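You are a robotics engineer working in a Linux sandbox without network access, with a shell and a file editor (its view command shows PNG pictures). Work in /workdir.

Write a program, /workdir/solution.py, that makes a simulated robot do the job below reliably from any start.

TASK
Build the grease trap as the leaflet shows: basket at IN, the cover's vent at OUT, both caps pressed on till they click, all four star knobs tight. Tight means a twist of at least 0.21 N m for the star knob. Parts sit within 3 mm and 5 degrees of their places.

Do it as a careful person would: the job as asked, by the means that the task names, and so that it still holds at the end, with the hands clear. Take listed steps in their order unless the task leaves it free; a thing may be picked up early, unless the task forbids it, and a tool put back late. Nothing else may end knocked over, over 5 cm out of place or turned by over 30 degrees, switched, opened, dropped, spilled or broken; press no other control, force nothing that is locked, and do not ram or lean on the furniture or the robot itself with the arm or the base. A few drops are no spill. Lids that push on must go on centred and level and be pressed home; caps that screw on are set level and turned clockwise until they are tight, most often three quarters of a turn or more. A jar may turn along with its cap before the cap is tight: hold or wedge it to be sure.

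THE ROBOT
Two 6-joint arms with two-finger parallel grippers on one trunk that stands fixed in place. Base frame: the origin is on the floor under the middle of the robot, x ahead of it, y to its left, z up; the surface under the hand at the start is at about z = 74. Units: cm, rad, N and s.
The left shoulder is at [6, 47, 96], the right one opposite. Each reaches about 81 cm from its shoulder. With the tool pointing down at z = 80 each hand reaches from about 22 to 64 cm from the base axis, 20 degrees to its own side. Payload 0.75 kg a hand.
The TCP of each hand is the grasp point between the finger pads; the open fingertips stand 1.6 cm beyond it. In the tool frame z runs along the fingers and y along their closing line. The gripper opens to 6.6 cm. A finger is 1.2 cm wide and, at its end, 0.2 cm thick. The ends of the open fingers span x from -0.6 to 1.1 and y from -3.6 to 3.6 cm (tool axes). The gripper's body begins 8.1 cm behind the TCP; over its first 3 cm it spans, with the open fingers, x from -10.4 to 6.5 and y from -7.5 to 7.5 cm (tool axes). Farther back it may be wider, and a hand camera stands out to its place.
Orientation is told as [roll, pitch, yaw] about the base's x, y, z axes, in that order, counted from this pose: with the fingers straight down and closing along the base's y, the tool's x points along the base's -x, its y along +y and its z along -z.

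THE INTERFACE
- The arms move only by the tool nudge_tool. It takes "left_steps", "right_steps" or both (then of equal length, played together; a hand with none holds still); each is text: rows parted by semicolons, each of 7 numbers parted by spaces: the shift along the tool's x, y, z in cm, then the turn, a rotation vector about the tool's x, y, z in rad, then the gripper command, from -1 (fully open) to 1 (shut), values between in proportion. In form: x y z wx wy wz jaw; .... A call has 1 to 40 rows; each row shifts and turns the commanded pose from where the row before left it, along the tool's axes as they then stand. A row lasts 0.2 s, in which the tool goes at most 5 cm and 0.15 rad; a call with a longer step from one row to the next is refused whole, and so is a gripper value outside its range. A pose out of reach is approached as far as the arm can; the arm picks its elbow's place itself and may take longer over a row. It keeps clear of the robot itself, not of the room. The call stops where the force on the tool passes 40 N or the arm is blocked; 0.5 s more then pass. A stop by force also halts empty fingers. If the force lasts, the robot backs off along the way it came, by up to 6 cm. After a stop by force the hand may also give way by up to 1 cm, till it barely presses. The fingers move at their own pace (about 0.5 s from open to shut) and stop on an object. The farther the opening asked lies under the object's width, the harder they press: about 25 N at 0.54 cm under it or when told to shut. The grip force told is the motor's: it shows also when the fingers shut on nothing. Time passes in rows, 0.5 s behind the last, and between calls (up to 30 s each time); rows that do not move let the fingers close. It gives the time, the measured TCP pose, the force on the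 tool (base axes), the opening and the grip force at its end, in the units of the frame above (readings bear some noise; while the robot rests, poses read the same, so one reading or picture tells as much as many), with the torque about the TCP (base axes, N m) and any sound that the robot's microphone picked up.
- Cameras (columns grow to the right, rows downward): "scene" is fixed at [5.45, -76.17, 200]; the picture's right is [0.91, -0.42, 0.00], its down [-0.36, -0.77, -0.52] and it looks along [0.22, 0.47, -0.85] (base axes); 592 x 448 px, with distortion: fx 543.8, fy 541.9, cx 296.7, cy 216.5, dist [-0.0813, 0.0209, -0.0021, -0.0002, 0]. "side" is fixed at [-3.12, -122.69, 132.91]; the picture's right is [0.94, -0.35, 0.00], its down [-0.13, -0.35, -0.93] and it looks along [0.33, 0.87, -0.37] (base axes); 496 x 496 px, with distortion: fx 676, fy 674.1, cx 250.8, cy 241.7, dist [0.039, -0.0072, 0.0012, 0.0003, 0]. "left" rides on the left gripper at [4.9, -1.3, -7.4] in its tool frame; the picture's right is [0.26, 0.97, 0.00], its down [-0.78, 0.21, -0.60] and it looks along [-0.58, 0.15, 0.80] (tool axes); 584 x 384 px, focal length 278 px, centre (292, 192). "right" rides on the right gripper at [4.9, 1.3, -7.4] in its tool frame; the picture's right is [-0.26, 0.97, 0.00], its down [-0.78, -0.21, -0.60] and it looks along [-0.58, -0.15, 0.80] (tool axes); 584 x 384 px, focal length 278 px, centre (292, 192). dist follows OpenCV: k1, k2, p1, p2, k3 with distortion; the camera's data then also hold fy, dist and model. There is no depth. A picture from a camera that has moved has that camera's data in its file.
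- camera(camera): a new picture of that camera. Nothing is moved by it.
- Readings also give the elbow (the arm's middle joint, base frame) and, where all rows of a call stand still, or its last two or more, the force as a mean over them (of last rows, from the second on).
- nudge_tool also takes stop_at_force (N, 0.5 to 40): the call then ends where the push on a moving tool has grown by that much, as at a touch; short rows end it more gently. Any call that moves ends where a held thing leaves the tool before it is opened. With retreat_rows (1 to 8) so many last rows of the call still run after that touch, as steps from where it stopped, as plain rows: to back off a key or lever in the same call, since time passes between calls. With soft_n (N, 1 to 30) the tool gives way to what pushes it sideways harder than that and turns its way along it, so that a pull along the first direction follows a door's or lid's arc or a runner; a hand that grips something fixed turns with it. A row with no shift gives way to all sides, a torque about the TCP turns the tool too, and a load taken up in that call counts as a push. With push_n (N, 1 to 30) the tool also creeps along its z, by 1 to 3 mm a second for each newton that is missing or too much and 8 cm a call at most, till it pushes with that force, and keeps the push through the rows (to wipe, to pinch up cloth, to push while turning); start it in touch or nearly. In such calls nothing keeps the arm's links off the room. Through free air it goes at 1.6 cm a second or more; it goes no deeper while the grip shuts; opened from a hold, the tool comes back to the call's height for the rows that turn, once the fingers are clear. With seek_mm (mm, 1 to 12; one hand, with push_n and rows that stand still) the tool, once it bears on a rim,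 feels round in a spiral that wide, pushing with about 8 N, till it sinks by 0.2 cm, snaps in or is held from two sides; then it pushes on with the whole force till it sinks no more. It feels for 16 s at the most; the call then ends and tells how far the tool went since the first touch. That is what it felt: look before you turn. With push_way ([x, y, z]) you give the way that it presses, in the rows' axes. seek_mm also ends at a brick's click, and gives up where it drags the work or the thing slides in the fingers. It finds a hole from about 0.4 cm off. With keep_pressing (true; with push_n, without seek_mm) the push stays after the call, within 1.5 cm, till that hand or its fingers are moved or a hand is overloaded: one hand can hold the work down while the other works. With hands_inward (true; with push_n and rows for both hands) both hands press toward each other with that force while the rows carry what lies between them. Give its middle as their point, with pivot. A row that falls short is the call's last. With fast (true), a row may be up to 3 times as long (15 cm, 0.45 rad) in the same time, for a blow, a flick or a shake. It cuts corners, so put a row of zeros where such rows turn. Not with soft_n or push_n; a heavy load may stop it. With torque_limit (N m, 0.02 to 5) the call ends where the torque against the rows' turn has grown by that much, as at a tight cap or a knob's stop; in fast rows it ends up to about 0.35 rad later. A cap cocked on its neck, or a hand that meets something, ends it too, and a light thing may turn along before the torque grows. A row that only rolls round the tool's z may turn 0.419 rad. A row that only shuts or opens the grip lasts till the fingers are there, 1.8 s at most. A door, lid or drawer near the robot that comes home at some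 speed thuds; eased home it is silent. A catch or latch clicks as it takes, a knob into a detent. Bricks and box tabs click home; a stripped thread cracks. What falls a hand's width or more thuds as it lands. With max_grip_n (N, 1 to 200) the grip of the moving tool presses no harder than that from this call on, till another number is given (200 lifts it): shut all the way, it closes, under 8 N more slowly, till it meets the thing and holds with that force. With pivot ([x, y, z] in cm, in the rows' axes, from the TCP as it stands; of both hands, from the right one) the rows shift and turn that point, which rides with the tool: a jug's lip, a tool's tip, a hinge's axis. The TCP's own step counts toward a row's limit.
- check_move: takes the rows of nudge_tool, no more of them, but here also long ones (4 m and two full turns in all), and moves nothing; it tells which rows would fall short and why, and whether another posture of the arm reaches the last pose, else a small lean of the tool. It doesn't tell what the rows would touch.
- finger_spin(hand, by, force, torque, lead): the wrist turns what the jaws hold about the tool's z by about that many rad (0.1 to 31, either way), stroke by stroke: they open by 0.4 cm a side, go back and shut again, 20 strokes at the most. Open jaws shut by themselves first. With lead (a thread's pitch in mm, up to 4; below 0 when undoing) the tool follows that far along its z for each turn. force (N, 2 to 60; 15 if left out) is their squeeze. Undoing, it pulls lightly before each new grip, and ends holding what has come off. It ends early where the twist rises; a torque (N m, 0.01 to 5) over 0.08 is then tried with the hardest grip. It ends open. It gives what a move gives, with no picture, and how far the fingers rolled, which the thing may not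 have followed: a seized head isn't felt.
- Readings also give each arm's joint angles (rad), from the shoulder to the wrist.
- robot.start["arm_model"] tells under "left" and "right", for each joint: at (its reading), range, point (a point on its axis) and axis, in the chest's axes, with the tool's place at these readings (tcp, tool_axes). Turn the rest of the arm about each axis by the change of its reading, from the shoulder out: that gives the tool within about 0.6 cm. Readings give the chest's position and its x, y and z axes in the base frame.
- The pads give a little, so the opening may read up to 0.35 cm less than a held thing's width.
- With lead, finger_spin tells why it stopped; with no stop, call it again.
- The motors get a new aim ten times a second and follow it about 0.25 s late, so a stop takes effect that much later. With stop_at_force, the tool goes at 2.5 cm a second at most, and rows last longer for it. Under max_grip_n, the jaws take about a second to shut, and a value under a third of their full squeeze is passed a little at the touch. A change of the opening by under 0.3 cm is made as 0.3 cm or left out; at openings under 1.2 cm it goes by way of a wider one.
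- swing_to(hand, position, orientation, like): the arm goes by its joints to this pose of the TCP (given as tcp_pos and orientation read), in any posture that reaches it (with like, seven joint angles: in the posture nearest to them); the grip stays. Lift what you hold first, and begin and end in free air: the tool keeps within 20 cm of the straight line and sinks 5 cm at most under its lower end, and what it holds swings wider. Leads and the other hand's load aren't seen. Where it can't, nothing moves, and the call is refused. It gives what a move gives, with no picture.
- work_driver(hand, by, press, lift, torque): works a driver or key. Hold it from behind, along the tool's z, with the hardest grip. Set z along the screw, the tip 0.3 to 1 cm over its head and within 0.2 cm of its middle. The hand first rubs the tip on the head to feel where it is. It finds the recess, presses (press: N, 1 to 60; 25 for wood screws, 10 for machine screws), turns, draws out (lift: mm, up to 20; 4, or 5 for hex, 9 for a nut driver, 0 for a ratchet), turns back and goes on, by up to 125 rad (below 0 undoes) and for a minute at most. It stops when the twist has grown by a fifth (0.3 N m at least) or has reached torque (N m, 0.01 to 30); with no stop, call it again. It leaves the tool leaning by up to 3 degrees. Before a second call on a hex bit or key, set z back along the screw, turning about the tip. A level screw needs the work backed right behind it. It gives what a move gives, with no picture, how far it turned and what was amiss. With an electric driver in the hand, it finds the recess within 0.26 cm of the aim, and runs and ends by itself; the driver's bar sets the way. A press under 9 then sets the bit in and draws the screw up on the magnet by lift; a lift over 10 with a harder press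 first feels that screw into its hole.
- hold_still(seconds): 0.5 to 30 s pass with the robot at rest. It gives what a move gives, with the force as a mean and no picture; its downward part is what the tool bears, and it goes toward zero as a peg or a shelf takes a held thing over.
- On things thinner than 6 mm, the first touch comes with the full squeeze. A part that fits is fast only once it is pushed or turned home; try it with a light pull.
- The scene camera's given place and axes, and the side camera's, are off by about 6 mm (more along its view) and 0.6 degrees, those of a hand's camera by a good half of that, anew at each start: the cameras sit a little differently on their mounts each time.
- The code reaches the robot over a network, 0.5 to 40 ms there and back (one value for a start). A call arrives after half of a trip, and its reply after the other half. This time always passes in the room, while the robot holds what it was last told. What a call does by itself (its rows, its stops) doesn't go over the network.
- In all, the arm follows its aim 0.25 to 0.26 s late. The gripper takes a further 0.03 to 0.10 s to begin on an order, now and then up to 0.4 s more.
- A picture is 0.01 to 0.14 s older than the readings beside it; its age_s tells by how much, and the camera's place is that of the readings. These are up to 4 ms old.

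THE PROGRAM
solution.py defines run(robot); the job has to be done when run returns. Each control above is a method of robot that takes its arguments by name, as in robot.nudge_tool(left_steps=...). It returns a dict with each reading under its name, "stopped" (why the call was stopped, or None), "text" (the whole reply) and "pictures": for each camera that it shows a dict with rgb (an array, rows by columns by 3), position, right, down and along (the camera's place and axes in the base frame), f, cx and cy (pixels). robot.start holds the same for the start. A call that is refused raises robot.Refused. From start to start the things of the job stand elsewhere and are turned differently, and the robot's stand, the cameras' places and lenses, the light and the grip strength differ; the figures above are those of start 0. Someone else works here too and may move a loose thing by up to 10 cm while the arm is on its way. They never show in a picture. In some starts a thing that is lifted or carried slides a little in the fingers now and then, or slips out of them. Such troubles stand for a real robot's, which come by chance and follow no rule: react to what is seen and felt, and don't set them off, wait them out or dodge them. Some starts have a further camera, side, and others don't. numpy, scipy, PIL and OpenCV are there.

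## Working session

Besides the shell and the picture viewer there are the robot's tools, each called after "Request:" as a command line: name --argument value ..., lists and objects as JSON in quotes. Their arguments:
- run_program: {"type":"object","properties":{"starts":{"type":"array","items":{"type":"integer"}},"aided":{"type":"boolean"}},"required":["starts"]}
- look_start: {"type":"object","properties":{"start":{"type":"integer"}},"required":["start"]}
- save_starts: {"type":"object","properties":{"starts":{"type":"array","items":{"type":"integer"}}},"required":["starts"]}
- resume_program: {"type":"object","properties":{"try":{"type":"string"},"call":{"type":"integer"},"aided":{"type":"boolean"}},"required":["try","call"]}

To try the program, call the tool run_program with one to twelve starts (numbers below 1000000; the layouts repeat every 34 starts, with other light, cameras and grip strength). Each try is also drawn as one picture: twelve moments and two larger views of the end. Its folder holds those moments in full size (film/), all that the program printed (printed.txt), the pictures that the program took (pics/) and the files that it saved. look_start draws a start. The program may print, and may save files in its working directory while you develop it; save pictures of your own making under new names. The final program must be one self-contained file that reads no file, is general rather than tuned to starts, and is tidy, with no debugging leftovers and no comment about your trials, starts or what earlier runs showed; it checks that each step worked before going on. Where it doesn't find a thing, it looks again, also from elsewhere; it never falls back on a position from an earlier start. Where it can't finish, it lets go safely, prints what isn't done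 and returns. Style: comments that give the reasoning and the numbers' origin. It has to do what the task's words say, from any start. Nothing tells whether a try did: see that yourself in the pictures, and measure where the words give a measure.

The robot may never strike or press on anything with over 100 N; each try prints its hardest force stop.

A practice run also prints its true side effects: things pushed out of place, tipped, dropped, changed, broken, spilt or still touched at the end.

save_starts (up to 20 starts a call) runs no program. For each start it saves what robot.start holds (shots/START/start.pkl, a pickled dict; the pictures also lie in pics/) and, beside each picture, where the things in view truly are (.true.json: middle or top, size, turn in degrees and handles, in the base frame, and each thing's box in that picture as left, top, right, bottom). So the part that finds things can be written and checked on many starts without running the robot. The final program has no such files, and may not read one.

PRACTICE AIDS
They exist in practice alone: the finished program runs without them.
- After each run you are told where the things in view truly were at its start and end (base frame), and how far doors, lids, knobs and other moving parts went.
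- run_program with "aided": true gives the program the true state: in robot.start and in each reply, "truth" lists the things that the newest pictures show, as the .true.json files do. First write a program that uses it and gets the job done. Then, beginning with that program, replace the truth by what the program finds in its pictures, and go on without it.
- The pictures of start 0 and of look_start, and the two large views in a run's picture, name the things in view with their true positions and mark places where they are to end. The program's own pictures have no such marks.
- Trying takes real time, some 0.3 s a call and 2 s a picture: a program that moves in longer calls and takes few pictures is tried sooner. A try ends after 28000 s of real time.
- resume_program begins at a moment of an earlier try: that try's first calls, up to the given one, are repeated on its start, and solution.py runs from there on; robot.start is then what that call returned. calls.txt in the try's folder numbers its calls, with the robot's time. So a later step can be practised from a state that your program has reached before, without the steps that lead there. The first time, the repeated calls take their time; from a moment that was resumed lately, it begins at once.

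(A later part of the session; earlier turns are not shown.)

```bash
cd /workdir; cat dev/mc_insert.py dev/md_knob.py
```

```text
from mb_handle import *
# ======================================================================================
# Building in. The free hand's camera watches the part and the tank together, so that what the arms' readings
# are still off by drops out.
# ======================================================================================
# A pinched part can slide along the pads and swivel between them, but hardly move across them (tool axes).
SLIDE = np.diag(np.array([0.25, 0.12, 0.25, 0.8 * DEG, 3 * DEG, 0.8 * DEG]) ** 2)
# Larger slips are sought from these starting points, the smallest first.
SLIPS = [shift(0.6 * x, 0, 0.6 * z) @ turn(k * 8 * DEG * Y)
         for x, z, k in sorted(product(range(-4, 5), repeat=3), key=lambda slip: norm(np.multiply(slip, (1.4, 1, 1.2))))[:130]]
FIT_ERROR = spread(0.04, 0.04, 0.1, 0.1)        # no fit is better than the shapes are


def carried(point, T):
    """How a small step about a point moves the pose T."""
    J = np.eye(6)
    J[:3, 3:] = np.cross(np.eye(3), T[:3, 3] - point).T
    return J


def way_in(step, side):
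    """A part's poses, told from its seat, from just over the mouth to just inside it."""
    over = shift((step.mouth + 0.5) * Z)
    if step.name in FITTINGS:                   # first the groove meets the wall, 0.6 cm deeper the web meets the notch
        return [over, shift((step.mouth - 0.8) * Z), shift((step.mouth - 1.8) * Z)]
    if "plate" not in step.name:
        return [over, shift(max(step.mouth - 1.3, -0.3) * Z)]
    # A plate has 1.5 mm of play a side. So one corner goes in first, 2 mm off its wall, and is then pressed
    # against that wall while the other corner comes down.
    tilted = turn(-side * 5 * DEG * X, about=(0, side * 7.55, 0))
    return [shift(0, -side * 0.2, step.mouth + 0.5) @ tilted, shift(0, -side * 0.2, step.mouth - 0.65) @ tilted,
            shift(0, side * 0.25, step.mouth - 0.75) @ tilted, shift(0, side * 0.25, step.mouth - 0.9),
            shift(0, side * 0.1, step.mouth - 1.8)]


class Placing:
    """The last few cm of a held part's way to its seat. `watched` tells whether the other hand looks on."""

    def __init__(self, world, arm, step, seat):
        self.world, self.arm, self.step, self.seat, self.watched = world, arm, step, seat, False

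    def tool(self, offset):
        """The tool's pose that holds the part so far off its seat."""
        return self.world.tank.pose @ self.seat @ offset @ inv(self.arm.hold)

    @property
    def offset(self):
        return inv(self.world.tank.pose @ self.seat) @ self.arm.tool @ self.arm.hold

    @property
    def height(self):
        middle = self.arm.held.shape.middle
        return apply(self.offset, middle)[2] - middle[2]

    def views(self):
        return [self.world.picture(arm) for arm in (self.world.arms if self.watched else [self.arm])]

    def sight(self):
        self.world.sight(self.arm, self.watched)

    def slide_in(self):
        arm, step, tool = self.arm, self.step, self.tool
        self.sight()
        over, *way = max((way_in(step, side) for side in BOTH), key=lambda way: arm.margin(tool(way[0])))
        for _ in range(4):
            above = max(min(step.clear, self.height) - step.mouth - 0.5, 0)
            arm.move(tool(shift(above * Z) @ over), tool(over), pace=1.2)
            self.sight()
            arm.settle(tool(over), point=arm.hold[:3, 3])
            arm.clicked = False
            if self.enter(way) and self.is_inside():
                break
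            arm.move(shift((step.mouth + 0.8 - self.height) * Z) @ arm.tool, pace=1.0)
        else:
            raise Setback(f"the {step.name} does not go in")
        if step.mouth > 1.2:                    # a cap is as far down as it goes
            if self.height > 1.0:
                arm.move(tool(shift(0.6 * Z)), pace=1.2, stop_at_force=25)
            if self.height < 1.5:
                arm.move(tool(shift(-0.4 * Z)), pace=0.6, bound=True)
            if self.height > 0.3:
                arm.push(10)
            if self.height > 0.5:
                raise Setback(f"the {step.name} sticks {self.height:.1f} cm over its seat")

    def enter(self, way):
        """Go on into the mouth. True if the hand has got as low as it then should."""
        arm, step = self.arm, self.step
        if step.name in (*FITTINGS, "cover"):
            for offset in way:
                arm.move(self.tool(offset), pace=0.6, bound=True)
                if self.height > offset[2, 3] + 0.5:
                    arm.push(6, seek_mm=6)
                if self.height > offset[2, 3] + 0.6:
                    return False
            return True
        arm.move(*(self.tool(offset) for offset in way), pace=0.6, bound=True)
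        if step.name.endswith("cap"):
            if not arm.clicked:
                arm.push(30, **({"seek_mm": 4} if self.height > step.mouth - 0.2 else {}))
            return arm.clicked or self.height < step.mouth - 0.35
        return self.height < step.mouth - 0.7

    def is_inside(self):
        """A part that has caught on the rim slides or swivels in the fingers, and the hand does not feel that."""
        step = self.step
        if step.mouth < 5:
            return True
        self.sight()
        corners = self.arm.held.shape.corners
        feet = corners[np.abs(corners[:, 2]) < 0.01]
        moves = apply(self.offset, feet) - feet
        return (np.abs(moves[:, :2]).max() < (0.7 if step.name == "basket" else 0.4)
                and moves[:, 2].max() < step.mouth - (1.1 if step.name in FITTINGS else 0.6))

    def find_stud(self):
        """The cover, by which the tank is now seen, has 1 mm of play on the studs."""
        world, views = self.world, self.views()
        world.register(views)
        found = fit(SHAPES["stud"], world.tank.pose @ self.seat, spread(0.08, 0.03, 0.2, 0.2), views, world.others())
        if found and found.share > SEEN:
            self.seat = flat(*(inv(world.tank.pose) @ found.pose)[:2, 3], self.seat[2, 3], yaw_of(self.seat))

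    def start_thread(self):
        """Get a knob onto its stud and start the thread.

        Within 1.2 mm of the stud's middle the knob sinks by 3.5 mm. The arm is not that exact, and the robot's
        own search drags the tank along. So the knob is dabbed on, each time where the bore is most likely to be
        by now, and the cameras tell where it has landed."""
        arm, mouth = self.arm, self.step.mouth
        self.find_stud()
        self.sight()
        arm.move(self.tool(shift((mouth + 1.2) * Z)), pace=1.2)
        self.sight()
        spots = np.mgrid[-0.4:0.41:0.04, -0.4:0.41:0.04].reshape(2, -1).T
        chances = np.exp(-0.5 * (spots ** 2).sum(1) / 0.09 ** 2)
        drift, top = np.zeros(2), mouth
        for k in range(20):
            aim = spots[np.argmax(chances)]
            up, over, down = (arm.joints(self.tool(shift(*(aim - drift), mouth + z))) for z in (1.2, 0.4, -0.45))
            # Every joint comes from the same side each time, so that its friction errs alike and can be allowed for.
            way = np.where(down > over, 1, -1)
            arm.follow([over - way * np.maximum(np.abs(over - up), 0.007)], pace=0.9, bound=k > 0)
            arm.follow([over, down], pace=0.5)
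            self.sight()
            *landed, height = self.offset[:3, 3]
            if (height < top - 0.15 or norm(landed) < 0.1) and self.catches(drift):
                return
            top = max(top, height)
            drift += (0.6 if k else 0.9) * np.clip(landed - aim, -0.3, 0.3)
            chances *= 1 - 0.8 * np.exp(-0.5 * ((spots - landed) ** 2).sum(1) / 0.09 ** 2)
        raise Setback("the knob does not go on its stud")

    def catches(self, drift):
        """Turn the knob a little, and try with a pull of a few newtons whether the thread has taken it."""
        arm, turned = self.arm, self.step.turns[-1]
        pressed = shift(*(self.offset[:2, 3] - drift), self.offset[2, 3] - 0.4)
        arm.move(self.tool(pressed @ turn(0.15 * Z)), self.tool(pressed @ turned), pace=0.7, bound=True)
        at = self.offset[:3, 3]
        arm.move(self.tool(shift(at + 0.65 * Z) @ turned), pace=0.7, bound=True)
        if self.offset[2, 3] < at[2] + 0.3:
            arm.move(self.tool(shift(at) @ turned), pace=0.7, bound=True)
            return True
        arm.move(self.tool(shift(*at[:2], self.step.mouth + 1.0) @ turned), pace=0.9)
        self.sight()
        return False


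class Inserter(Handler):
    def fit_held(self, arm, view):
        """Measure how the part sits in the fingers. None if the picture does not show that."""
        thing, tool, others, best = arm.held, arm.tool, self.others(arm.held), None
        # A bar that is pinched corner to corner may also roll, and a small part may settle any way round.
        slide = in_axes(SLIDE + np.diag([0, 0, 0, (0.4 * arm.hold[1, 2]) ** 2, 0, 0]), tool)
        slide += (thing.shape.radius < 3) * in_axes(spread(0, 0, 4, 8), tool @ arm.hold)
        for k, slip in enumerate(SLIPS):
            T = tool @ slip @ arm.hold
            J = carried(tool[:3, 3], T)
            found = fit(thing.shape, T, J @ slide @ J.T, [view], others, starts=24 if k else 48, keep=1 if k else 3)
            if found and (best is None or found.score > best.score + (0.1 * abs(best.score) if k else 0)):
                best = found
            if best and best.share > 0.6:
                break
        if best and best.share > SEEN:
            thing.pose, arm.hold = best.pose, inv(tool) @ best.pose
            return best

    def register(self, views):
        """Find the tank in these pictures, then correct each camera's pose by how it shows the tank."""
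        shape, others = self.tank.shape, self.others(self.tank)
        found = fit(shape, level(self.tank.pose, STAND), spread(0.4, 0.1, 0.3, 1.2), views, others)
        if not found or found.share < SEEN:
            raise Setback("the tank is no longer where it was")
        self.set_tank(found.pose)
        for view in views if len(views) > 1 else ():
            own = fit(shape, found.pose, spread(0.15, 0.15, 0.2, 0.2), [view], others, starts=16)
            if own and own.share > SEEN:
                view.pose = found.pose @ inv(own.pose) @ view.pose

    def sight(self, arm, watched):
        """Measure the held part against the tank."""
        thing, tank, partner = arm.held, self.tank, self.other(arm)
        # The cover hides the tank, which the watching hand has seen before.
        own = self.picture(partner if watched and thing.name == "cover" else arm)
        held = self.fit_held(arm, own)
        if not held:
            raise Setback(f"the {thing.name} is not seen in the fingers")
        if thing.name == "cover":
            return
        # Unknown are steps of the part, of the tank, and of all that the other camera sees. Each fit narrows
        # them down, and so keeps the next one from settling on the wrong edges.
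        poses = {thing: held.pose, tank: level(tank.pose, STAND)}
        steps = np.zeros(18)
        cov = block_diag(held.cov + FIT_ERROR, spread(0.4, 0.1, 0.3, 1.2), spread(0.2, 0.2, 0.3, 0.3))
        one, none = np.eye(6), np.zeros((6, 6))
        sightings, seen = [(own, tank, np.c_[none, one, none])], []
        if watched:
            aside = self.picture(partner)
            sightings = [(aside, tank, np.c_[none, one, carried(held.pose[:3, 3], poses[tank])]), *sightings,
                         (aside, thing, np.c_[one, none, one])]
        for view, target, J in sightings:
            expected = moved(poses[target], J @ steps)
            found = fit(target.shape, expected, J @ cov @ J.T + FIT_ERROR, [view], self.others(target))
            if found and found.share > SEEN:
                sure = loosened(found.info, FIT_ERROR)
                cov = np.linalg.inv(np.linalg.inv(cov) + J.T @ sure @ J)
                steps = steps + cov @ J.T @ sure @ step_to(expected, found.pose)
                seen.append(target)
        if tank not in seen:
            raise Setback("the tank is no longer where it was")
        arm.hold = inv(arm.tool) @ moved(held.pose, steps[:6])
        self.set_tank(moved(poses[tank], steps[6:12]))

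    def watch(self, arm, step, seat, tools):
        """Bring the other hand's camera to where it sees the mouth from aside, clear of these poses of the arm."""
        spot = apply(self.tank.pose @ seat, (step.mouth + 0.4) * Z)
        own = unit((spot - (tools[0] @ arm.mount)[:3, 3]) * [1, 1, 0])
        balls = arm.balls(arm.joints(tools)).reshape(-1, 4)

        def cost(ways, _):
            lean = np.arccos(-ways[:, 2])
            return 1.5 * np.abs(lean - 0.85) + 0.5 * np.abs(unit(ways * [1, 1, 0]) @ own)

        for extra in (0, 6, 12):
            try:
                return self.look(self.other(arm), spot, min(18 + SHAPES[step.name].radius, 30) + extra, cost,
                                 keep_off=balls)
            except Setback:
                pass

    def set_down(self, arm, pose):
        """Put the held thing down at a pose in which it rests."""
        thing = arm.held
        self.go(arm, shift(3 * Z) @ pose @ inv(arm.hold))
        self.fit_held(arm, self.picture(arm))
        tool = pose @ inv(arm.hold)
        arm.move(shift(2.6 * Z) @ tool, shift(1.2 * Z) @ tool, pace=0.9)
        if arm.tool[2, 3] > tool[2, 3] + 1.75:  # it has missed its slot in the rack
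            arm.push(6, seek_mm=6)
        arm.move(shift(-0.3 * Z) @ tool, pace=0.9, bound=True)
        self.release(arm)
        thing.pose = pose

    def insert(self, arm, step, seat):
        """Build the held part in and let go of it."""
        thing, partner = arm.held, self.other(arm)
        job = Placing(self, arm, step, seat)
        if not self.fit_held(arm, self.picture(arm)):
            raise Setback(f"the {thing.name} is not seen in the fingers")
        tools = np.array([job.tool(shift(step.clear * Z)), job.tool(np.eye(4))])
        if arm.margin(tools).min() < -0.08:
            raise Setback(f"as it is held, the {thing.name} does not reach its place")
        view = self.watch(arm, step, seat, tools)
        if view:
            self.register([view])
        posture = partner.q
        self.go(arm, job.tool(shift((step.clear + 0.8) * Z)))       # it may have slipped lower on the way
        job.watched = view and (np.abs(partner.q - posture).max() < 0.05 or self.watch(arm, step, seat, tools))
        job.start_thread() if step.name == "star knob" else job.slide_in()
        self.release(arm)
        thing.clicked = arm.clicked
        if not self.confirm(thing, step, seat, job.views()) and not self.confirm(thing, step, seat, self.close_views(thing)):
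            raise Setback(f"the {thing.name} is not seen in its place")

    def confirm(self, thing, step, seat, views):
        """True if a part that has been let go is seen in its place."""
        if step.name != "cover":
            self.register(views)
        goal = self.tank.pose @ seat @ step.turns[-1] @ shift(0.55 * Z * (step.name == "star knob"))
        # The guides leave a part next to no play, but for a knob's turn; the cover has hidden the tank for a while.
        cov = {"star knob": spread(0.12, 0.3, 2, 8), "cover": spread(0.3, 0.3, 1, 1)}.get(step.name, spread(0.12, 0.3, 0.5, 1))
        found = fit(thing.shape, goal, cov, views, self.others(thing))
        if not found or found.share < SEEN:
            return False
        thing.pose = found.pose
        return self.is_seated(thing, step)

    def is_seated(self, thing, step):
        """Whether a part stands in its seat as it was last seen; if so, it goes with the tank from now on."""
        seen, middle = inv(self.tank.pose) @ thing.pose, thing.shape.middle
        seat = min(step.seats, key=lambda seat: norm(seat - seen))
        off = apply(seen, middle) - apply(seat, middle)
        # A cap has yet to be pressed and a knob to be turned down. Nothing can stand lower than its seat.
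        high = step.mouth + 0.1 if step.mouth < 1.2 else 0.4
        if norm(off[:2]) > (0.7 if step.name == "cover" else 0.4) or off[2] > high or tilt_of(seen) > 8 * DEG:
            return False
        thing.seat = flat(*seat[:2, 3], seen[2, 3], yaw_of(seen)) if step.name == "star knob" else seat
        self.set_tank(thing.pose @ inv(seat) if step.name == "cover" else self.tank.pose)
        return True

    def press(self, cap):
        """Press a cap home with the shut fingertips."""
        spot = apply(cap.pose, cap.shape.corners[:, 2].max() * Z)
        tools = shift(spot) @ GAZES @ shift(-0.5, 0, -1.6)         # the middle of the fingers' ends
        free = self.gaps(placed(hand_balls(0.0), shift(0.3 * Z) @ tools), self.others(cap)).min(1) > 0.2
        costs = [np.where(free & (arm.margin(shift(3 * Z) @ tools) > 0.05) & (arm.margin(tools) > 0.05),
                          tools[:, 2, 2] + 0.01 * np.abs(arm.joints(tools)[:, 5]), np.inf) for arm in self.arms]
        k, best = np.unravel_index(np.argmin(costs), np.shape(costs))
        if costs[k][best] == np.inf:
            raise Setback(f"neither hand reaches the {cap.name}")
        arm, tool = self.arms[k], tools[best]
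        self.make_way(arm, spot)
        arm.grip(0.0)
        self.go(arm, shift(3 * Z) @ tool)
        arm.clicked = False
        arm.move(shift(1.0 * Z) @ tool, tool, pace=0.8)
        arm.push(30)
        cap.clicked = arm.clicked
        arm.move(shift(3 * Z) @ tool, pace=1.2)
        if not cap.clicked:
            raise Setback(f"the {cap.name} does not click")
from mc_insert import *
# ======================================================================================
# Star knobs: about five turns of 1 mm each, in strokes as long as the arm's reach allows.
# ======================================================================================
LOBE = np.pi / 3
PITCH = 0.1
WIDE = 5.2                                      # opened so far, the fingers pass a cm outside the lobes
TIGHT = 0.33                                    # N m: half as much again as is asked, for what the reading may be off
SPANNER = frame(DOWN, 2.15 * Z)                 # in the knob's frame: across two flats, down to the star's underside


def twist(arm):
    """The torque against a clockwise turn of the hand, with the friction of its last joint."""
    return -np.dot(arm.reply[arm.name + "_torque"], arm.read[:3, 2])


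class Screwer(Inserter):
    def stroke_range(self, knob):
        """The arm, and the turns of its hand (from, down to) through which it can go. The hand has to stand
        upright: then only its last joint moves, whereas the play of the large ones would drag the tank about."""
        angles, best = np.arange(0, 4 * np.pi, 5 * DEG), (-np.inf,)
        axis = self.tank.pose @ shift(*knob.seat[:2, 3], RIM + LID + 0.2)
        tools = np.array([axis @ turn(angle * Z) @ SPANNER for angle in angles])
        for arm in self.arms:
            free = (arm.margin(tools) > 0.04) & (arm.margin(tools @ shift(-3 * Z)) > -0.1)
            free[free] = self.gaps(placed(hand_balls(WIDE), tools[free]), self.others(knob)).min(1, initial=3) > 0.1
            for first, last in np.flatnonzero(np.diff(np.r_[0, free, 0])).reshape(-1, 2):
                if (last - first) * 5 * DEG > 2 * LOBE:
                    worth = min((last - first) * 5 * DEG, 5.5) + arm.margin(tools[(first + last) // 2])
                    best = max(best, (worth, arm, angles[last - 1], angles[first]), key=lambda way: way[0])
        if len(best) == 1:
            raise Setback("neither hand can turn the knob there")
        return best[1:]

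    def see_knob(self, arm, knob):
        """Follow the tank, which wanders a little with each stroke, and see how the knob stands on its stud."""
        views, stud = [self.picture(arm)], knob.seat[:2, 3]
        self.register(views)
        fits = [fit(knob.shape, knob.pose @ turn(k * LOBE / 3 * Z), spread(0.15, 0.2, 0.5, 7), views, self.others(knob))
                for k in range(3)]
        found = max(filter(None, fits), key=lambda found: found.score, default=None)
        seen = found and inv(self.tank.pose) @ found.pose
        if not found or found.share < 0.27 or norm(seen[:2, 3] - stud) > 0.5:
            knob.seat = None
            raise Setback("the knob is not seen on its stud")
        knob.seat = flat(*stud, seen[2, 3], yaw_of(seen))
        self.set_tank(self.tank.pose @ shift(*(seen[:2, 3] - stud), 0))

    def screw(self, knob):
        """Turn a knob down till it is tight."""
        stud, bias, frictions = knob.seat[:2, 3], np.zeros(3), []

        def tool(angle):
            return shift(bias) @ self.tank.pose @ shift(*stud, RIM + LID + 0.2) @ turn(angle * Z) @ SPANNER

        def arc(a, b):
            """Going clockwise the hand presses with a few newtons, which keeps the thread engaged."""
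            return arm.joints(np.array([shift(-0.3 * Z * (b < a)) @ tool(angle)
                                        for angle in np.linspace(a, b, int(abs(b - a) / 0.1) + 2)[1:]]))

        def flats():
            """The hand's turn at which a stroke begins."""
            return first - (first - yaw_of(knob.seat)) % LOBE

        arm, first, last = self.stroke_range(knob)
        self.make_way(arm, knob.middle)
        arm.jaw = WIDE
        self.go(arm, tool(flats()) @ shift(-3 * Z))
        self.see_knob(arm, knob)
        arm.move(tool(flats()) @ shift(-3 * Z), tool(flats()), pace=1.2)
        for _ in range(int(70 / (first - last - LOBE))):            # the thread is 40 rad long
            angle, before = flats(), knob.middle
            if arm.margin(tool((first + last) / 2)) < -0.05:
                raise Setback("the tank has wandered out of reach")
            arm.settle(tool(angle), 0.15)
            arm.grip(0.0)
            if not 2.5 < arm.opening < 3.2:
                raise Setback("the fingers missed the knob")
            if arm.follow(arc(angle, last), pace=3.2, bound=True, torque_limit=0.15):
                frictions.append(twist(arm))
                now = last
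            else:
                now = angle + 0.3 - (0.3 + yaw_of(inv(tool(angle)) @ arm.tool)) % (2 * np.pi)
                # In free strokes the reading is all friction; what comes on top of that is the knob's. That
                # grows by 0.01 N m a degree, so if 45 degrees more do not bring it, the stop had another cause.
                aim, over = TIGHT + (np.median(frictions) if len(frictions) > 2 else 0.13), 0
                end = max(last, now - 45 * DEG)
                while now > end + 0.02 and over < 2:
                    arm.follow(arc(now, now - 0.06), pace=1.0, bound=True)
                    now, over = now - 0.06, over + 1 if twist(arm) > aim - 0.03 else 0
                if over == 2:
                    arm.grip(WIDE)
                    arm.move(arm.tool @ shift(-3 * Z), pace=1.5)
                    return self.see_knob(arm, knob)
            knob.seat = flat(*stud, knob.seat[2, 3] - PITCH * (angle - now) / (2 * np.pi), now)
            arm.grip(WIDE)
            arm.follow(arc(now, flats()), pace=3.2)
            self.see_knob(arm, knob)
            # Where the hand has drawn the knob, there its true middle is: aim the other way by as much.
            bias = np.clip(bias - 0.6 * (knob.middle - before) * [1, 1, 0], -0.35, 0.35)
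        raise Setback("the knob does not get tight")
```

```bash
cd /workdir; cat dev/m5_arm.py dev/mb_handle.py dev/me_main.py
```

```text
from m4_vision import *
from m3_parts import *
# ======================================================================================
# The arms. Lengths and ranges are those of robot.start["arm_model"], the hand's from its pictures.
# ======================================================================================
DOWN = np.diag([-1.0, 1.0, -1.0])               # the tool's axes at orientation [0, 0, 0]
UPPER_ARM, FOREARM, HAND, KINK = 30.58, 30.0, 20.0, 0.1958
# The joints: waist, shoulder, elbow, forearm roll, wrist pitch, hand roll. The limits keep clear of the stops,
# of the stretched elbow and of the straight wrist, where small moves of the tool need large ones of the joints.
LOWEST = np.array([-2.0, -1.6, KINK + 0.40, -2.3, 0.22, -2.92])
HIGHEST = np.array([2.4, 1.14, 2.85, 2.3, 2.08, 2.92])
# Friction holds each joint this far (rad) behind its aim, as seen in slow moves to and fro.
PLAY = np.array([5.0, 11.8, 6.8, 2.3, 2.0, 4.5]) / 1000
OPEN = 6.6


def chain(side, q):
    """The tool's pose, and a point on and the way of each joint's axis; side is 1 for right, -1 for left."""
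    waist = rot(Z * side * q[0])
    shoulder = np.array([6, -47 * side, 96.0])
    elbow = shoulder + waist @ [UPPER_ARM * np.sin(q[1] + KINK), 0, UPPER_ARM * np.cos(q[1] + KINK)]
    forearm = waist @ rot(Y * (q[1] + q[2])) @ rot(Z * side * q[3])
    wrist = elbow + FOREARM * forearm[:, 2]
    hand = forearm @ rot(Y * q[4]) @ rot(Z * side * q[5])
    axes = [side * Z, waist[:, 1], waist[:, 1], side * forearm[:, 2], forearm[:, 1], side * hand[:, 2]]
    return (frame(hand, wrist + HAND * hand[:, 2]), np.array([shoulder, shoulder, elbow, wrist, wrist, wrist]),
            np.array(axes))


def angles(side, T):
    """Joint angles, elbow up, for tool poses (..., 4, 4); beyond reach the elbow comes out straight."""
    wrist = T[..., :3, 3] - HAND * T[..., :3, 2] - [6, -47 * side, 96]
    length = np.linalg.norm(wrist, axis=-1)
    waist = np.arctan2(wrist[..., 1], wrist[..., 0])
    lean = np.arctan2(np.hypot(wrist[..., 0], wrist[..., 1]), wrist[..., 2])
    upper, fore = (np.arccos(np.clip((a * a + length ** 2 - b * b) / (2 * a * length), -1, 1))
                   for a, b in ((UPPER_ARM, FOREARM), (FOREARM, UPPER_ARM)))
    c, s = np.cos(waist)[..., None], np.sin(waist)[..., None]
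    out, across, up = c * T[..., 0, :3] + s * T[..., 1, :3], c * T[..., 1, :3] - s * T[..., 0, :3], T[..., 2, :3]
    c, s = np.cos(lean + fore)[..., None], np.sin(lean + fore)[..., None]
    under, along = c * out - s * up, s * out + c * up
    return np.stack([side * waist, lean - upper - KINK, upper + fore + KINK,
                     side * np.arctan2(across[..., 2], under[..., 2]), np.arccos(np.clip(along[..., 2], -1, 1)),
                     side * np.arctan2(along[..., 1], -along[..., 0])], -1)


def finger_outline(side, opening, z, x0, x1, inner, outer):
    return [(x, side * (opening / 2 + y), z) for x, y in ((x1, inner), (x1, outer), (x0, outer), (x0, inner))]


# Cross sections of a finger: z, x from and to, and its inner and outer face counted from the pad.
FINGER = ((1.59, -0.03, 0.98, 0, 0.11), (-3.0, -1.7, 1.85, 0.457, 2.24), (-4.3, -2.3, 2.4, 0.55, 2.95),
          (-6.6, -2.65, 2.65, 0.7, 2.95))


def finger_solids(opening):
    return [Solid(finger_outline(s, opening, *a), finger_outline(s, opening, *b), drawn=False)
            for s in BOTH for a, b in zip(FINGER, FINGER[1:])]


def finger_tips(opening):
    """The tapered ends of the fingers, by which a hand's camera finds its own place on the hand."""
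    solids = finger_solids(opening)[::3]
    return Shape(solids, 0.15, [line for s in solids for line in (*zip(*s.ends), s.ends[0][[0, 3]])])


def finger_balls():
    """The shut fingers as balls (x, y, z, radius), as wide at their ends as the pads are."""
    balls, z = [], 1.5
    sections = np.array(FINGER)[::-1].T
    while z > -7.5:
        x0, x1, inner, outer = (np.interp(z, sections[0], column) for column in sections[1:])
        x0, x1, r = min(x0, -0.6), max(x1, 1.1), max(outer - inner, 0.2) / 2
        balls += [(x, s * (inner + r), z, r) for s in BOTH
                  for x in np.linspace(x0 + r, x1 - r, int((x1 - x0) / max(2 * r, 0.45)) + 1)]
        z -= max(1.5 * r, 0.35)
    return np.array(balls)


FINGER_BALLS = finger_balls()
# Behind the fingers: their rail, the camera, the bracket opposite it, and the wrist.
BODY_BALLS = np.array([(x, y, -10.0, 2.1) for x in (-1.3, 1.3) for y in np.linspace(-5.6, 5.6, 5)]
                      + [(4.7, y, z, 2.1) for y in (-1.5, 1.5) for z in (-8.4, -11.0)]
                      + [(x, y, -11.0, 2.9) for x in (-7.7, -4.5) for y in (-2.2, 2.2)]
                      + [(0, 0, z, 4.0) for z in (-13.5, -17.0, -20.5)])


def hand_balls(opening):
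    return np.vstack([FINGER_BALLS + np.outer(np.sign(FINGER_BALLS[:, 1]), [0, opening / 2, 0, 0]), BODY_BALLS])


def placed(balls, poses):
    """Balls at each of these poses: (..., balls, 4)."""
    points = balls[:, :3] @ np.swapaxes(poses[..., :3, :3], -1, -2) + poses[..., None, :3, 3]
    return np.concatenate([points, np.broadcast_to(balls[:, 3:], points.shape[:-1] + (1,))], -1)


# Ways of looking: straight down and from up to 60 degrees aside, each in 16 rolls.
GAZES = np.array([frame(rot(lean * DEG * rot(Z * way) @ X) @ DOWN @ rot(Z * roll))
                  for lean, ways in ((0, 1), (15, 6), (30, 12), (45, 16), (60, 16))
                  for way in np.arange(ways) * 2 * np.pi / ways for roll in np.arange(16) * np.pi / 8])


class Arm:
    """One arm. The motors' readings are off by a few degrees, but by the same few all through a run:
    with `offsets` added they give the true joint angles `q` and the true pose `tool`."""

    def __init__(self, robot, name):
        self.robot, self.name, self.side = robot, name, 1 if name == "right" else -1
        self.shoulder = np.array([6, -47 * self.side, 96.0])
        self.offsets, self.calibrated = np.zeros(6), False
        self.lag = np.zeros(6)                  # how far each joint's aim is ahead of the joint
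        self.jaw = OPEN                         # the opening asked for
        self.held = self.hold = None            # the thing in the fingers, and its pose in the tool's frame
        self.width = 0.0                        # the opening at which the fingers met it
        self.clicked = False                    # whether a catch was heard since this was last reset
        self.note(robot.start)
        self.target = self.q
        self.told_mount = inv(self.read) @ View(robot.start["pictures"][name]).pose
        self.mount = self.told_mount

    def note(self, reply):
        self.reply = reply
        self.listen(reply)
        orientation = Rotation.from_euler("xyz", reply[self.name + "_orientation"]).as_matrix()
        self.read = frame(orientation @ DOWN, reply[self.name + "_tcp_pos"])
        self.opening = reply[self.name + "_opening"]
        self.force = np.array(reply[self.name + "_ft_force"])

    def listen(self, reply):
        heard = " ".join(line for line in reply["text"].splitlines() if line.startswith("heard"))
        self.clicked = self.clicked or "snap" in heard or "click" in heard

    @property
    def q(self):
        return angles(self.side, self.read) + self.offsets

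    @property
    def tool(self):
        return chain(self.side, self.q)[0]

    def joints(self, T):
        return angles(self.side, T)

    def margin(self, T):
        """How far (rad) the joints are from their limits at these poses; below 0 they are out of reach."""
        q = self.joints(T) - self.offsets
        return np.minimum(q - LOWEST, HIGHEST - q).min(-1)

    def viewpoints(self, spot, distance):
        """Tool poses in reach that show the spot between the fingertips, 11 degrees above the picture's middle."""
        poses = shift(spot) @ GAZES @ shift(-distance * Z) @ turn(-0.2 * X) @ inv(self.mount)
        return poses[self.margin(poses) > 0.1]

    def balls(self, path):
        """The arm and what it holds, as balls, at each of these postures."""
        hand = hand_balls(self.opening if self.held else max(self.opening, self.jaw))
        if self.held:
            hand = np.vstack([hand, placed(self.held.kind.balls, self.hold)])
        tools, points, _ = zip(*(chain(self.side, q) for q in path))
        shares = np.linspace(0, 1, 5, endpoint=False)[:, None]
        links = [np.vstack([a + shares * (b - a) for a, b in (p[1:3], p[2:4])])[2:] for p in points]
        return np.concatenate([placed(hand, np.array(tools)), np.pad(links, ((0, 0), (0, 0), (0, 1)),
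                                                                     constant_values=4.0)], 1)

    def picture(self):
        reply = self.robot.camera(camera=self.name)
        self.listen(reply)
        view = View(reply["pictures"][self.name])
        self.read = view.pose @ inv(self.told_mount)
        view.arm, view.read, view.opening = self, self.read, self.opening
        self.pose_view(view)
        return view

    def pose_view(self, view):
        """Give a picture of this arm its true camera pose, and blank out the fingers."""
        view.tool = chain(self.side, angles(self.side, view.read) + self.offsets)[0]
        view.pose = view.tool @ self.mount
        view.free[:] = True
        view.blank([apply(view.tool, solid.corners) for solid in finger_solids(view.opening)], 3)

    def send(self, rows, **options):
        """Rows of shift and turn, at most 40 to a call, till one is stopped."""
        jaw = 1 - 2 * self.jaw / OPEN
        lines = [" ".join(f"{v:.5f}" for v in (*row, jaw)) for row in rows]
        for k in range(0, len(lines), 40):
            try:
                self.note(self.robot.nudge_tool(**{self.name + "_steps": ";".join(lines[k:k + 40])}, **options))
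            except self.robot.Refused as refusal:
                raise Setback(f"a move was refused: {refusal}") from None
            if self.reply["stopped"]:           # the robot then aims where it is
                self.target, self.lag = self.q, np.zeros(6)
                return False
        return True

    def follow(self, path, pace=3.0, bound=False, **options):
        """Go through joint angles at `pace` cm a row. Each joint's aim leads by the play on the side it moves
        to; so the tool arrives within about a millimetre instead of a centimetre. A hand that is `bound` by
        what it touches goes on from its last target, else its push would add up. False if it was stopped."""
        start = self.target if bound else self.q
        path = np.array([start, *path])
        lags, last = [self.lag], start
        for q in path[1:]:
            moves = np.abs(q - last) > 0.0008           # half a step of the encoders
            lags.append(np.where(moves, np.sign(q - last) * PLAY, lags[-1]))
            last = np.where(moves, q, last)
        aims = path - self.offsets + lags
        # Time the rows by the larger of the tool's way and turn; the last ones slow down, so nothing overshoots.
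        poses = [chain(self.side, q)[0] for q in aims]
        gaps = [max(norm(b[:3, 3] - a[:3, 3]) / pace, norm(rotvec(inv(a) @ b)) / (0.045 * pace), 1e-6)
                for a, b in zip(poses, poses[1:])]
        times = np.r_[0, np.cumsum(gaps)]
        ends = [t for t in (0.45, times[-1] - 0.6, times[-1] - 0.15) if 0 < t < times[-1] > 1.2] + [times[-1]]
        if times[-1] > 1.2:
            ends = [*np.linspace(ends[0], ends[1], int(ends[1] - ends[0]) + 2), *ends[2:]]
        rows, pose = [], poses[0]
        for t in ends:
            aim = chain(self.side, [np.interp(t, times, column) for column in aims.T])[0]
            step = inv(pose) @ aim
            parts = int(max(norm(step[:3, 3]) / 4.9, norm(rotvec(step)) / 0.148)) + 1
            spin = rotvec(step) / parts
            rows += [np.r_[rot(-k * spin) @ step[:3, 3] / parts, spin] for k in range(parts)]
            pose = aim
        done = self.send(rows + [np.zeros(6)], **options)
        # A joint that has not stirred has taken up only as much play as its aim has moved.
        stuck = (np.abs(self.q - start) < 0.002) & (np.abs(path - start).max(0) < 0.02)
        if done:
            self.lag = np.clip(lags[-1] + stuck * (path[-1] - self.q), -PLAY, PLAY)
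            self.target = path[-1] + lags[-1] - self.lag
        return done

    def move(self, *poses, bound=False, **options):
        """Straight lines through these poses."""
        poses = lines_through(chain(self.side, self.target)[0] if bound else self.tool, *poses)
        if self.margin(poses[-1]) < -0.15:
            raise Setback(f"the {self.name} arm does not reach that far")
        return self.follow(self.joints(poses), bound=bound, **options)

    def settle(self, T, within=0.08, point=(0, 0, 0)):
        """Correct the pose till this point of the tool is within so many cm of its place."""
        for _ in range(4):
            if norm(apply(self.tool, point) - apply(T, point)) < within and norm(rotvec(inv(T) @ self.tool)) < 0.01:
                break
            self.follow([self.joints(T)], pace=1.0)

    def push(self, force, **options):
        """Press straight down with this force."""
        lower = chain(self.side, self.joints(shift(-0.5 * Z) @ self.tool) - self.offsets)[0]
        self.send([np.zeros(6)] * 10, push_n=force, push_way=unit((inv(self.read) @ lower)[:3, 3]).tolist(), **options)
        self.target, self.lag = self.q, np.zeros(6)

    def still_holds(self):
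        return self.opening > max(0.6 * self.width, self.width - 0.8)

    def grip(self, opening):
        self.jaw = opening
        self.send([np.zeros(6)] * 2)


def lines_through(*poses, every=1.5):
    """Poses along straight lines through these, the first left out."""
    out = []
    for A, B in zip(poses, poses[1:]):
        step = step_to(A, B)
        n = int(max(norm(step[:3]) / every, norm(step[3:]) / (0.07 * every))) + 1
        out += [moved(A, step * (k + 1) / n) for k in range(n)]
    return np.array(out)
from ma_station import *
# ======================================================================================
# Handling: locating a thing closely, taking it, drawing it along and setting it down.
# ======================================================================================
SEEN = 0.36                                     # right fits find 0.42 to 0.8 of the edges, wrong ones under 0.3


class Handler(Stations):
    def free_arms(self):
        return [arm for arm in self.arms if not arm.held]

    def built_in(self):
        return [thing for thing in self.things if thing.seat is not None]

    def close_views(self, thing):
        """Two pictures of where a thing should be, 30 degrees apart, from as near as shows all of it."""
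        spot = thing.middle
        arm = min(self.free_arms(), key=lambda arm: norm(spot - arm.shoulder))
        distance = min(15 + 1.5 * thing.shape.radius, 35)
        self.make_way(arm, spot)
        first = self.look_down(arm, spot, distance, thing)
        return [first, self.look_down(arm, spot, distance, thing, first)]

    def recognise(self, thing, views, hint):
        """Set a thing's pose from pictures that show it about where the hint says. False if they do not."""
        near = apply(hint, thing.shape.middle)
        found = fit(thing.shape, hint, spread(0.5, 0.4, 2, 3), views, self.others(thing))
        others = self.besides(thing)
        if not found or found.share < 0.45 or thing.shape.radius < 3:      # small things fit almost anywhere
            found = find(thing.kind, views, others, near, hint) or find(thing.kind, views[::-1], others, near)
        if not found:
            return False
        # What lies about level does so exactly, unless the pictures clearly say otherwise.
        if tilt_of(found.pose) < 12 * DEG:
            loose, upright = (fit(thing.shape, T, spread(0.3, 0.3, tilt, 5), views, others) for T, tilt in (
                (found.pose, 3), (flat(*found.pose[:3, 3], yaw_of(found.pose)), 0.2)))
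            found = upright if upright and loose and upright.score > 0.85 * loose.score else found
        self.set_pose(thing, found.pose)
        return True

    def besides(self, thing):
        """The things that stay where they are if this one is moved."""
        return self.others(thing, *(self.built_in() if thing is self.tank else ()))

    def set_pose(self, thing, pose):
        if thing is self.tank:                  # its ends look alike, but nobody has turned it right round
            self.set_tank(pose if pose[:3, 0] @ thing.pose[:3, 0] > 0 else pose @ ABOUT_FACE)
        elif thing.kind.turns == 12 and tilt_of(pose) > 0.1:        # a round thing: let its x lie level
            thing.pose = pose @ turn(Z * np.arctan2(-pose[2, 0], pose[2, 1]))
        else:
            thing.pose = pose

    def locate(self, thing):
        """Look at a thing where it should be; if it is not there, search the table from there outward."""
        if self.recognise(thing, self.close_views(thing), thing.pose):
            return
        for view in self.sweep(self.free_arms(), thing.middle):
            found = find(thing.kind, [view], self.besides(thing))
            if found:
                self.set_pose(thing, found.pose)
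                if self.recognise(thing, self.close_views(thing), thing.pose):
                    return
        raise Setback(f"the {thing.name} is nowhere to be seen")

    def take(self, arm, thing, grasp):
        """Close the fingers on a thing, after a last look from just behind the grasp."""
        grasps = GRASPS[thing.name]
        grip, width = grasps.poses[grasp], grasps.widths[grasp]
        self.make_way(arm, thing.middle)
        arm.jaw = grasps.openings[grasp]
        self.go(arm, thing.pose @ grip @ shift(-BACK * Z))
        found = fit(thing.shape, thing.pose, spread(0.2, 0.06, 0.5, 1.5), [self.picture(arm)], self.others(thing))
        if not found or found.share < SEEN:
            raise Setback(f"the {thing.name} is no longer where it was")
        if thing is self.tank:
            self.set_tank(found.pose)
        else:
            thing.pose = found.pose
        tool = thing.pose @ grip
        arrived = arm.move(tool @ shift(-3.2 * Z), tool, pace=1.3)
        if arrived:
            arm.settle(tool, 0.12)
            arm.grip(0.0)
        if not arrived or not max(width - 0.45, 0.12) < arm.opening < width + 0.45:
            opening = arm.opening
            thing.misses.append(grasp)
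            self.release(arm)
            raise Setback(f"the fingers missed the {thing.name}: they stand {opening:.1f} cm apart")
        arm.held, arm.hold, arm.width = thing, inv(arm.tool) @ thing.pose, arm.opening
        arm.hold[1, 3] -= apply(arm.hold, grip[:3, 3])[1]           # the fingers draw it to their middle

    def lift(self, arm):
        """Raise the held thing till it is free, as far as the arm reaches."""
        poses = np.array([shift(cm * Z) @ arm.tool for cm in np.linspace(self.rise_for(arm.held), 0.5, 10)])
        if not arm.move(poses[np.argmax(arm.margin(poses) > -0.1)], pace=1.3) or not arm.still_holds():
            raise Setback(f"the {arm.held.name} did not come up")

    def release(self, arm):
        """Open the fingers by 0.7 cm a side and draw them back."""
        self.others()
        arm.held = None
        arm.grip(min(arm.opening + 1.4, OPEN))
        arm.move(arm.tool @ shift(-BACK * Z), pace=1.5)

    def drag(self, goal):
        """Draw the tank to a station by an end wall or the cover's handle, with as many grasps as that needs."""
        tank = self.tank
        for _ in range(0 if goal is None else 8):
            self.locate(tank)
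            if haul(place_of(tank.pose), goal) < 1.5:
                return
            poses = level_poses(self.way_to(goal))
            arm, grasp, count = self.best_pinch(tank, poses)
            self.go(self.other(arm), PARKED)
            self.take(arm, tank, grasp)
            grip = inv(level(tank.pose, tank.pose[2, 3])) @ arm.tool
            poses[:, 2, 3] = tank.pose[2, 3]
            if arm.follow(arm.joints(poses[1:count] @ grip), pace=1.5):
                arm.settle(poses[count - 1] @ grip, 0.3)
            pose = level(arm.tool @ arm.hold, STAND)
            self.release(arm)
            self.set_tank(pose)
from md_knob import *
# ======================================================================================
# The job.
# ======================================================================================
TRIES = 7


class Builder(Screwer):
    def __init__(self, robot):
        super().__init__(robot)
        self.done = 0                           # how many of the steps are done
        self.part = self.source = None          # the part of the step in hand, and where it was taken from

    def work(self, step):
        """Go on with a step from wherever it stands."""
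        self.part = thing = self.part or self.choose(step)
        for _ in range(5):
            arm = next((arm for arm in self.arms if arm.held), None)
            if thing.seat is not None:
                if step.name == "star knob":
                    self.drag(self.station_for(thing, step, lambda: self.stroke_range(thing)))
                    self.screw(thing)
                elif step.name.endswith("cap") and not thing.clicked:
                    self.press(thing)
                return self.absorb(thing)
            if arm:
                margins = [arm.margin(np.array([T, shift(step.clear * Z) @ T]) @ way @ inv(arm.hold)).min()
                           for T in self.tank.pose @ step.seats for way in step.turns]
                self.insert(arm, step, step.seats[np.argmax(np.reshape(margins, (len(step.seats), -1)).min(1))])
                continue
            self.locate(thing)
            if self.is_seated(thing, step):
                continue
            self.drag(self.station_for(thing, step, lambda: self.plan(thing, step)))
            arm, grasp, pose, final = self.plan(thing, step)
            self.take(arm, thing, grasp)
            self.source = thing.pose
            self.lift(arm)
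            if final:
                self.insert(arm, step, min(step.seats, key=lambda seat: norm(self.tank.pose @ seat - pose)))
            else:
                self.set_down(arm, pose)
        raise Setback(f"the {thing.name} keeps being set down")

    def recover(self, put_back):
        """After a setback: get the hands free of the things, and see where the tank now is."""
        for arm in self.arms:
            if arm.held is self.tank or arm.held and not arm.still_holds():
                thing = arm.held
                self.release(arm)
                thing.pose = level(thing.pose, STAND)
            elif arm.held:
                self.fit_held(arm, self.picture(arm))
                self.lift(arm)
                self.go(arm, shift(4 * Z) @ self.source @ inv(arm.hold))
                if put_back:
                    self.set_down(arm, self.source)
            elif self.room(arm, [arm.q])[0] < 1.0:
                self.release(arm)
        self.locate(self.tank)

    def build(self):
        for step in STEPS[self.done:]:
            for attempt in range(TRIES):
                try:
                    if attempt:
                        self.recover(put_back=attempt % 2 == 0)
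                    self.work(step)
                    break
                except Setback as setback:
                    print(f"{step.name}: {setback}")
            else:
                raise Setback(f"{TRIES} tries were in vain")
            self.done, self.part, self.source = self.done + 1, None, None

    def withdraw(self):
        """Put back what is still in a hand, and take both hands clear."""
        for arm in self.arms:
            try:
                if arm.held:
                    self.recover(put_back=True)
                self.go(arm, PARKED)
            except Setback as setback:
                print(f"the {arm.name} arm stays where it is: {setback}")


def run(robot):
    builder = Builder(robot)
    try:
        builder.look_round()
        builder.rate_stations()
        builder.build()
        print("The grease trap is built.")
    except Setback as setback:
        print(f"Given up: {setback}. Not done: {', '.join(step.name for step in STEPS[builder.done:])}.")
    builder.withdraw()
```

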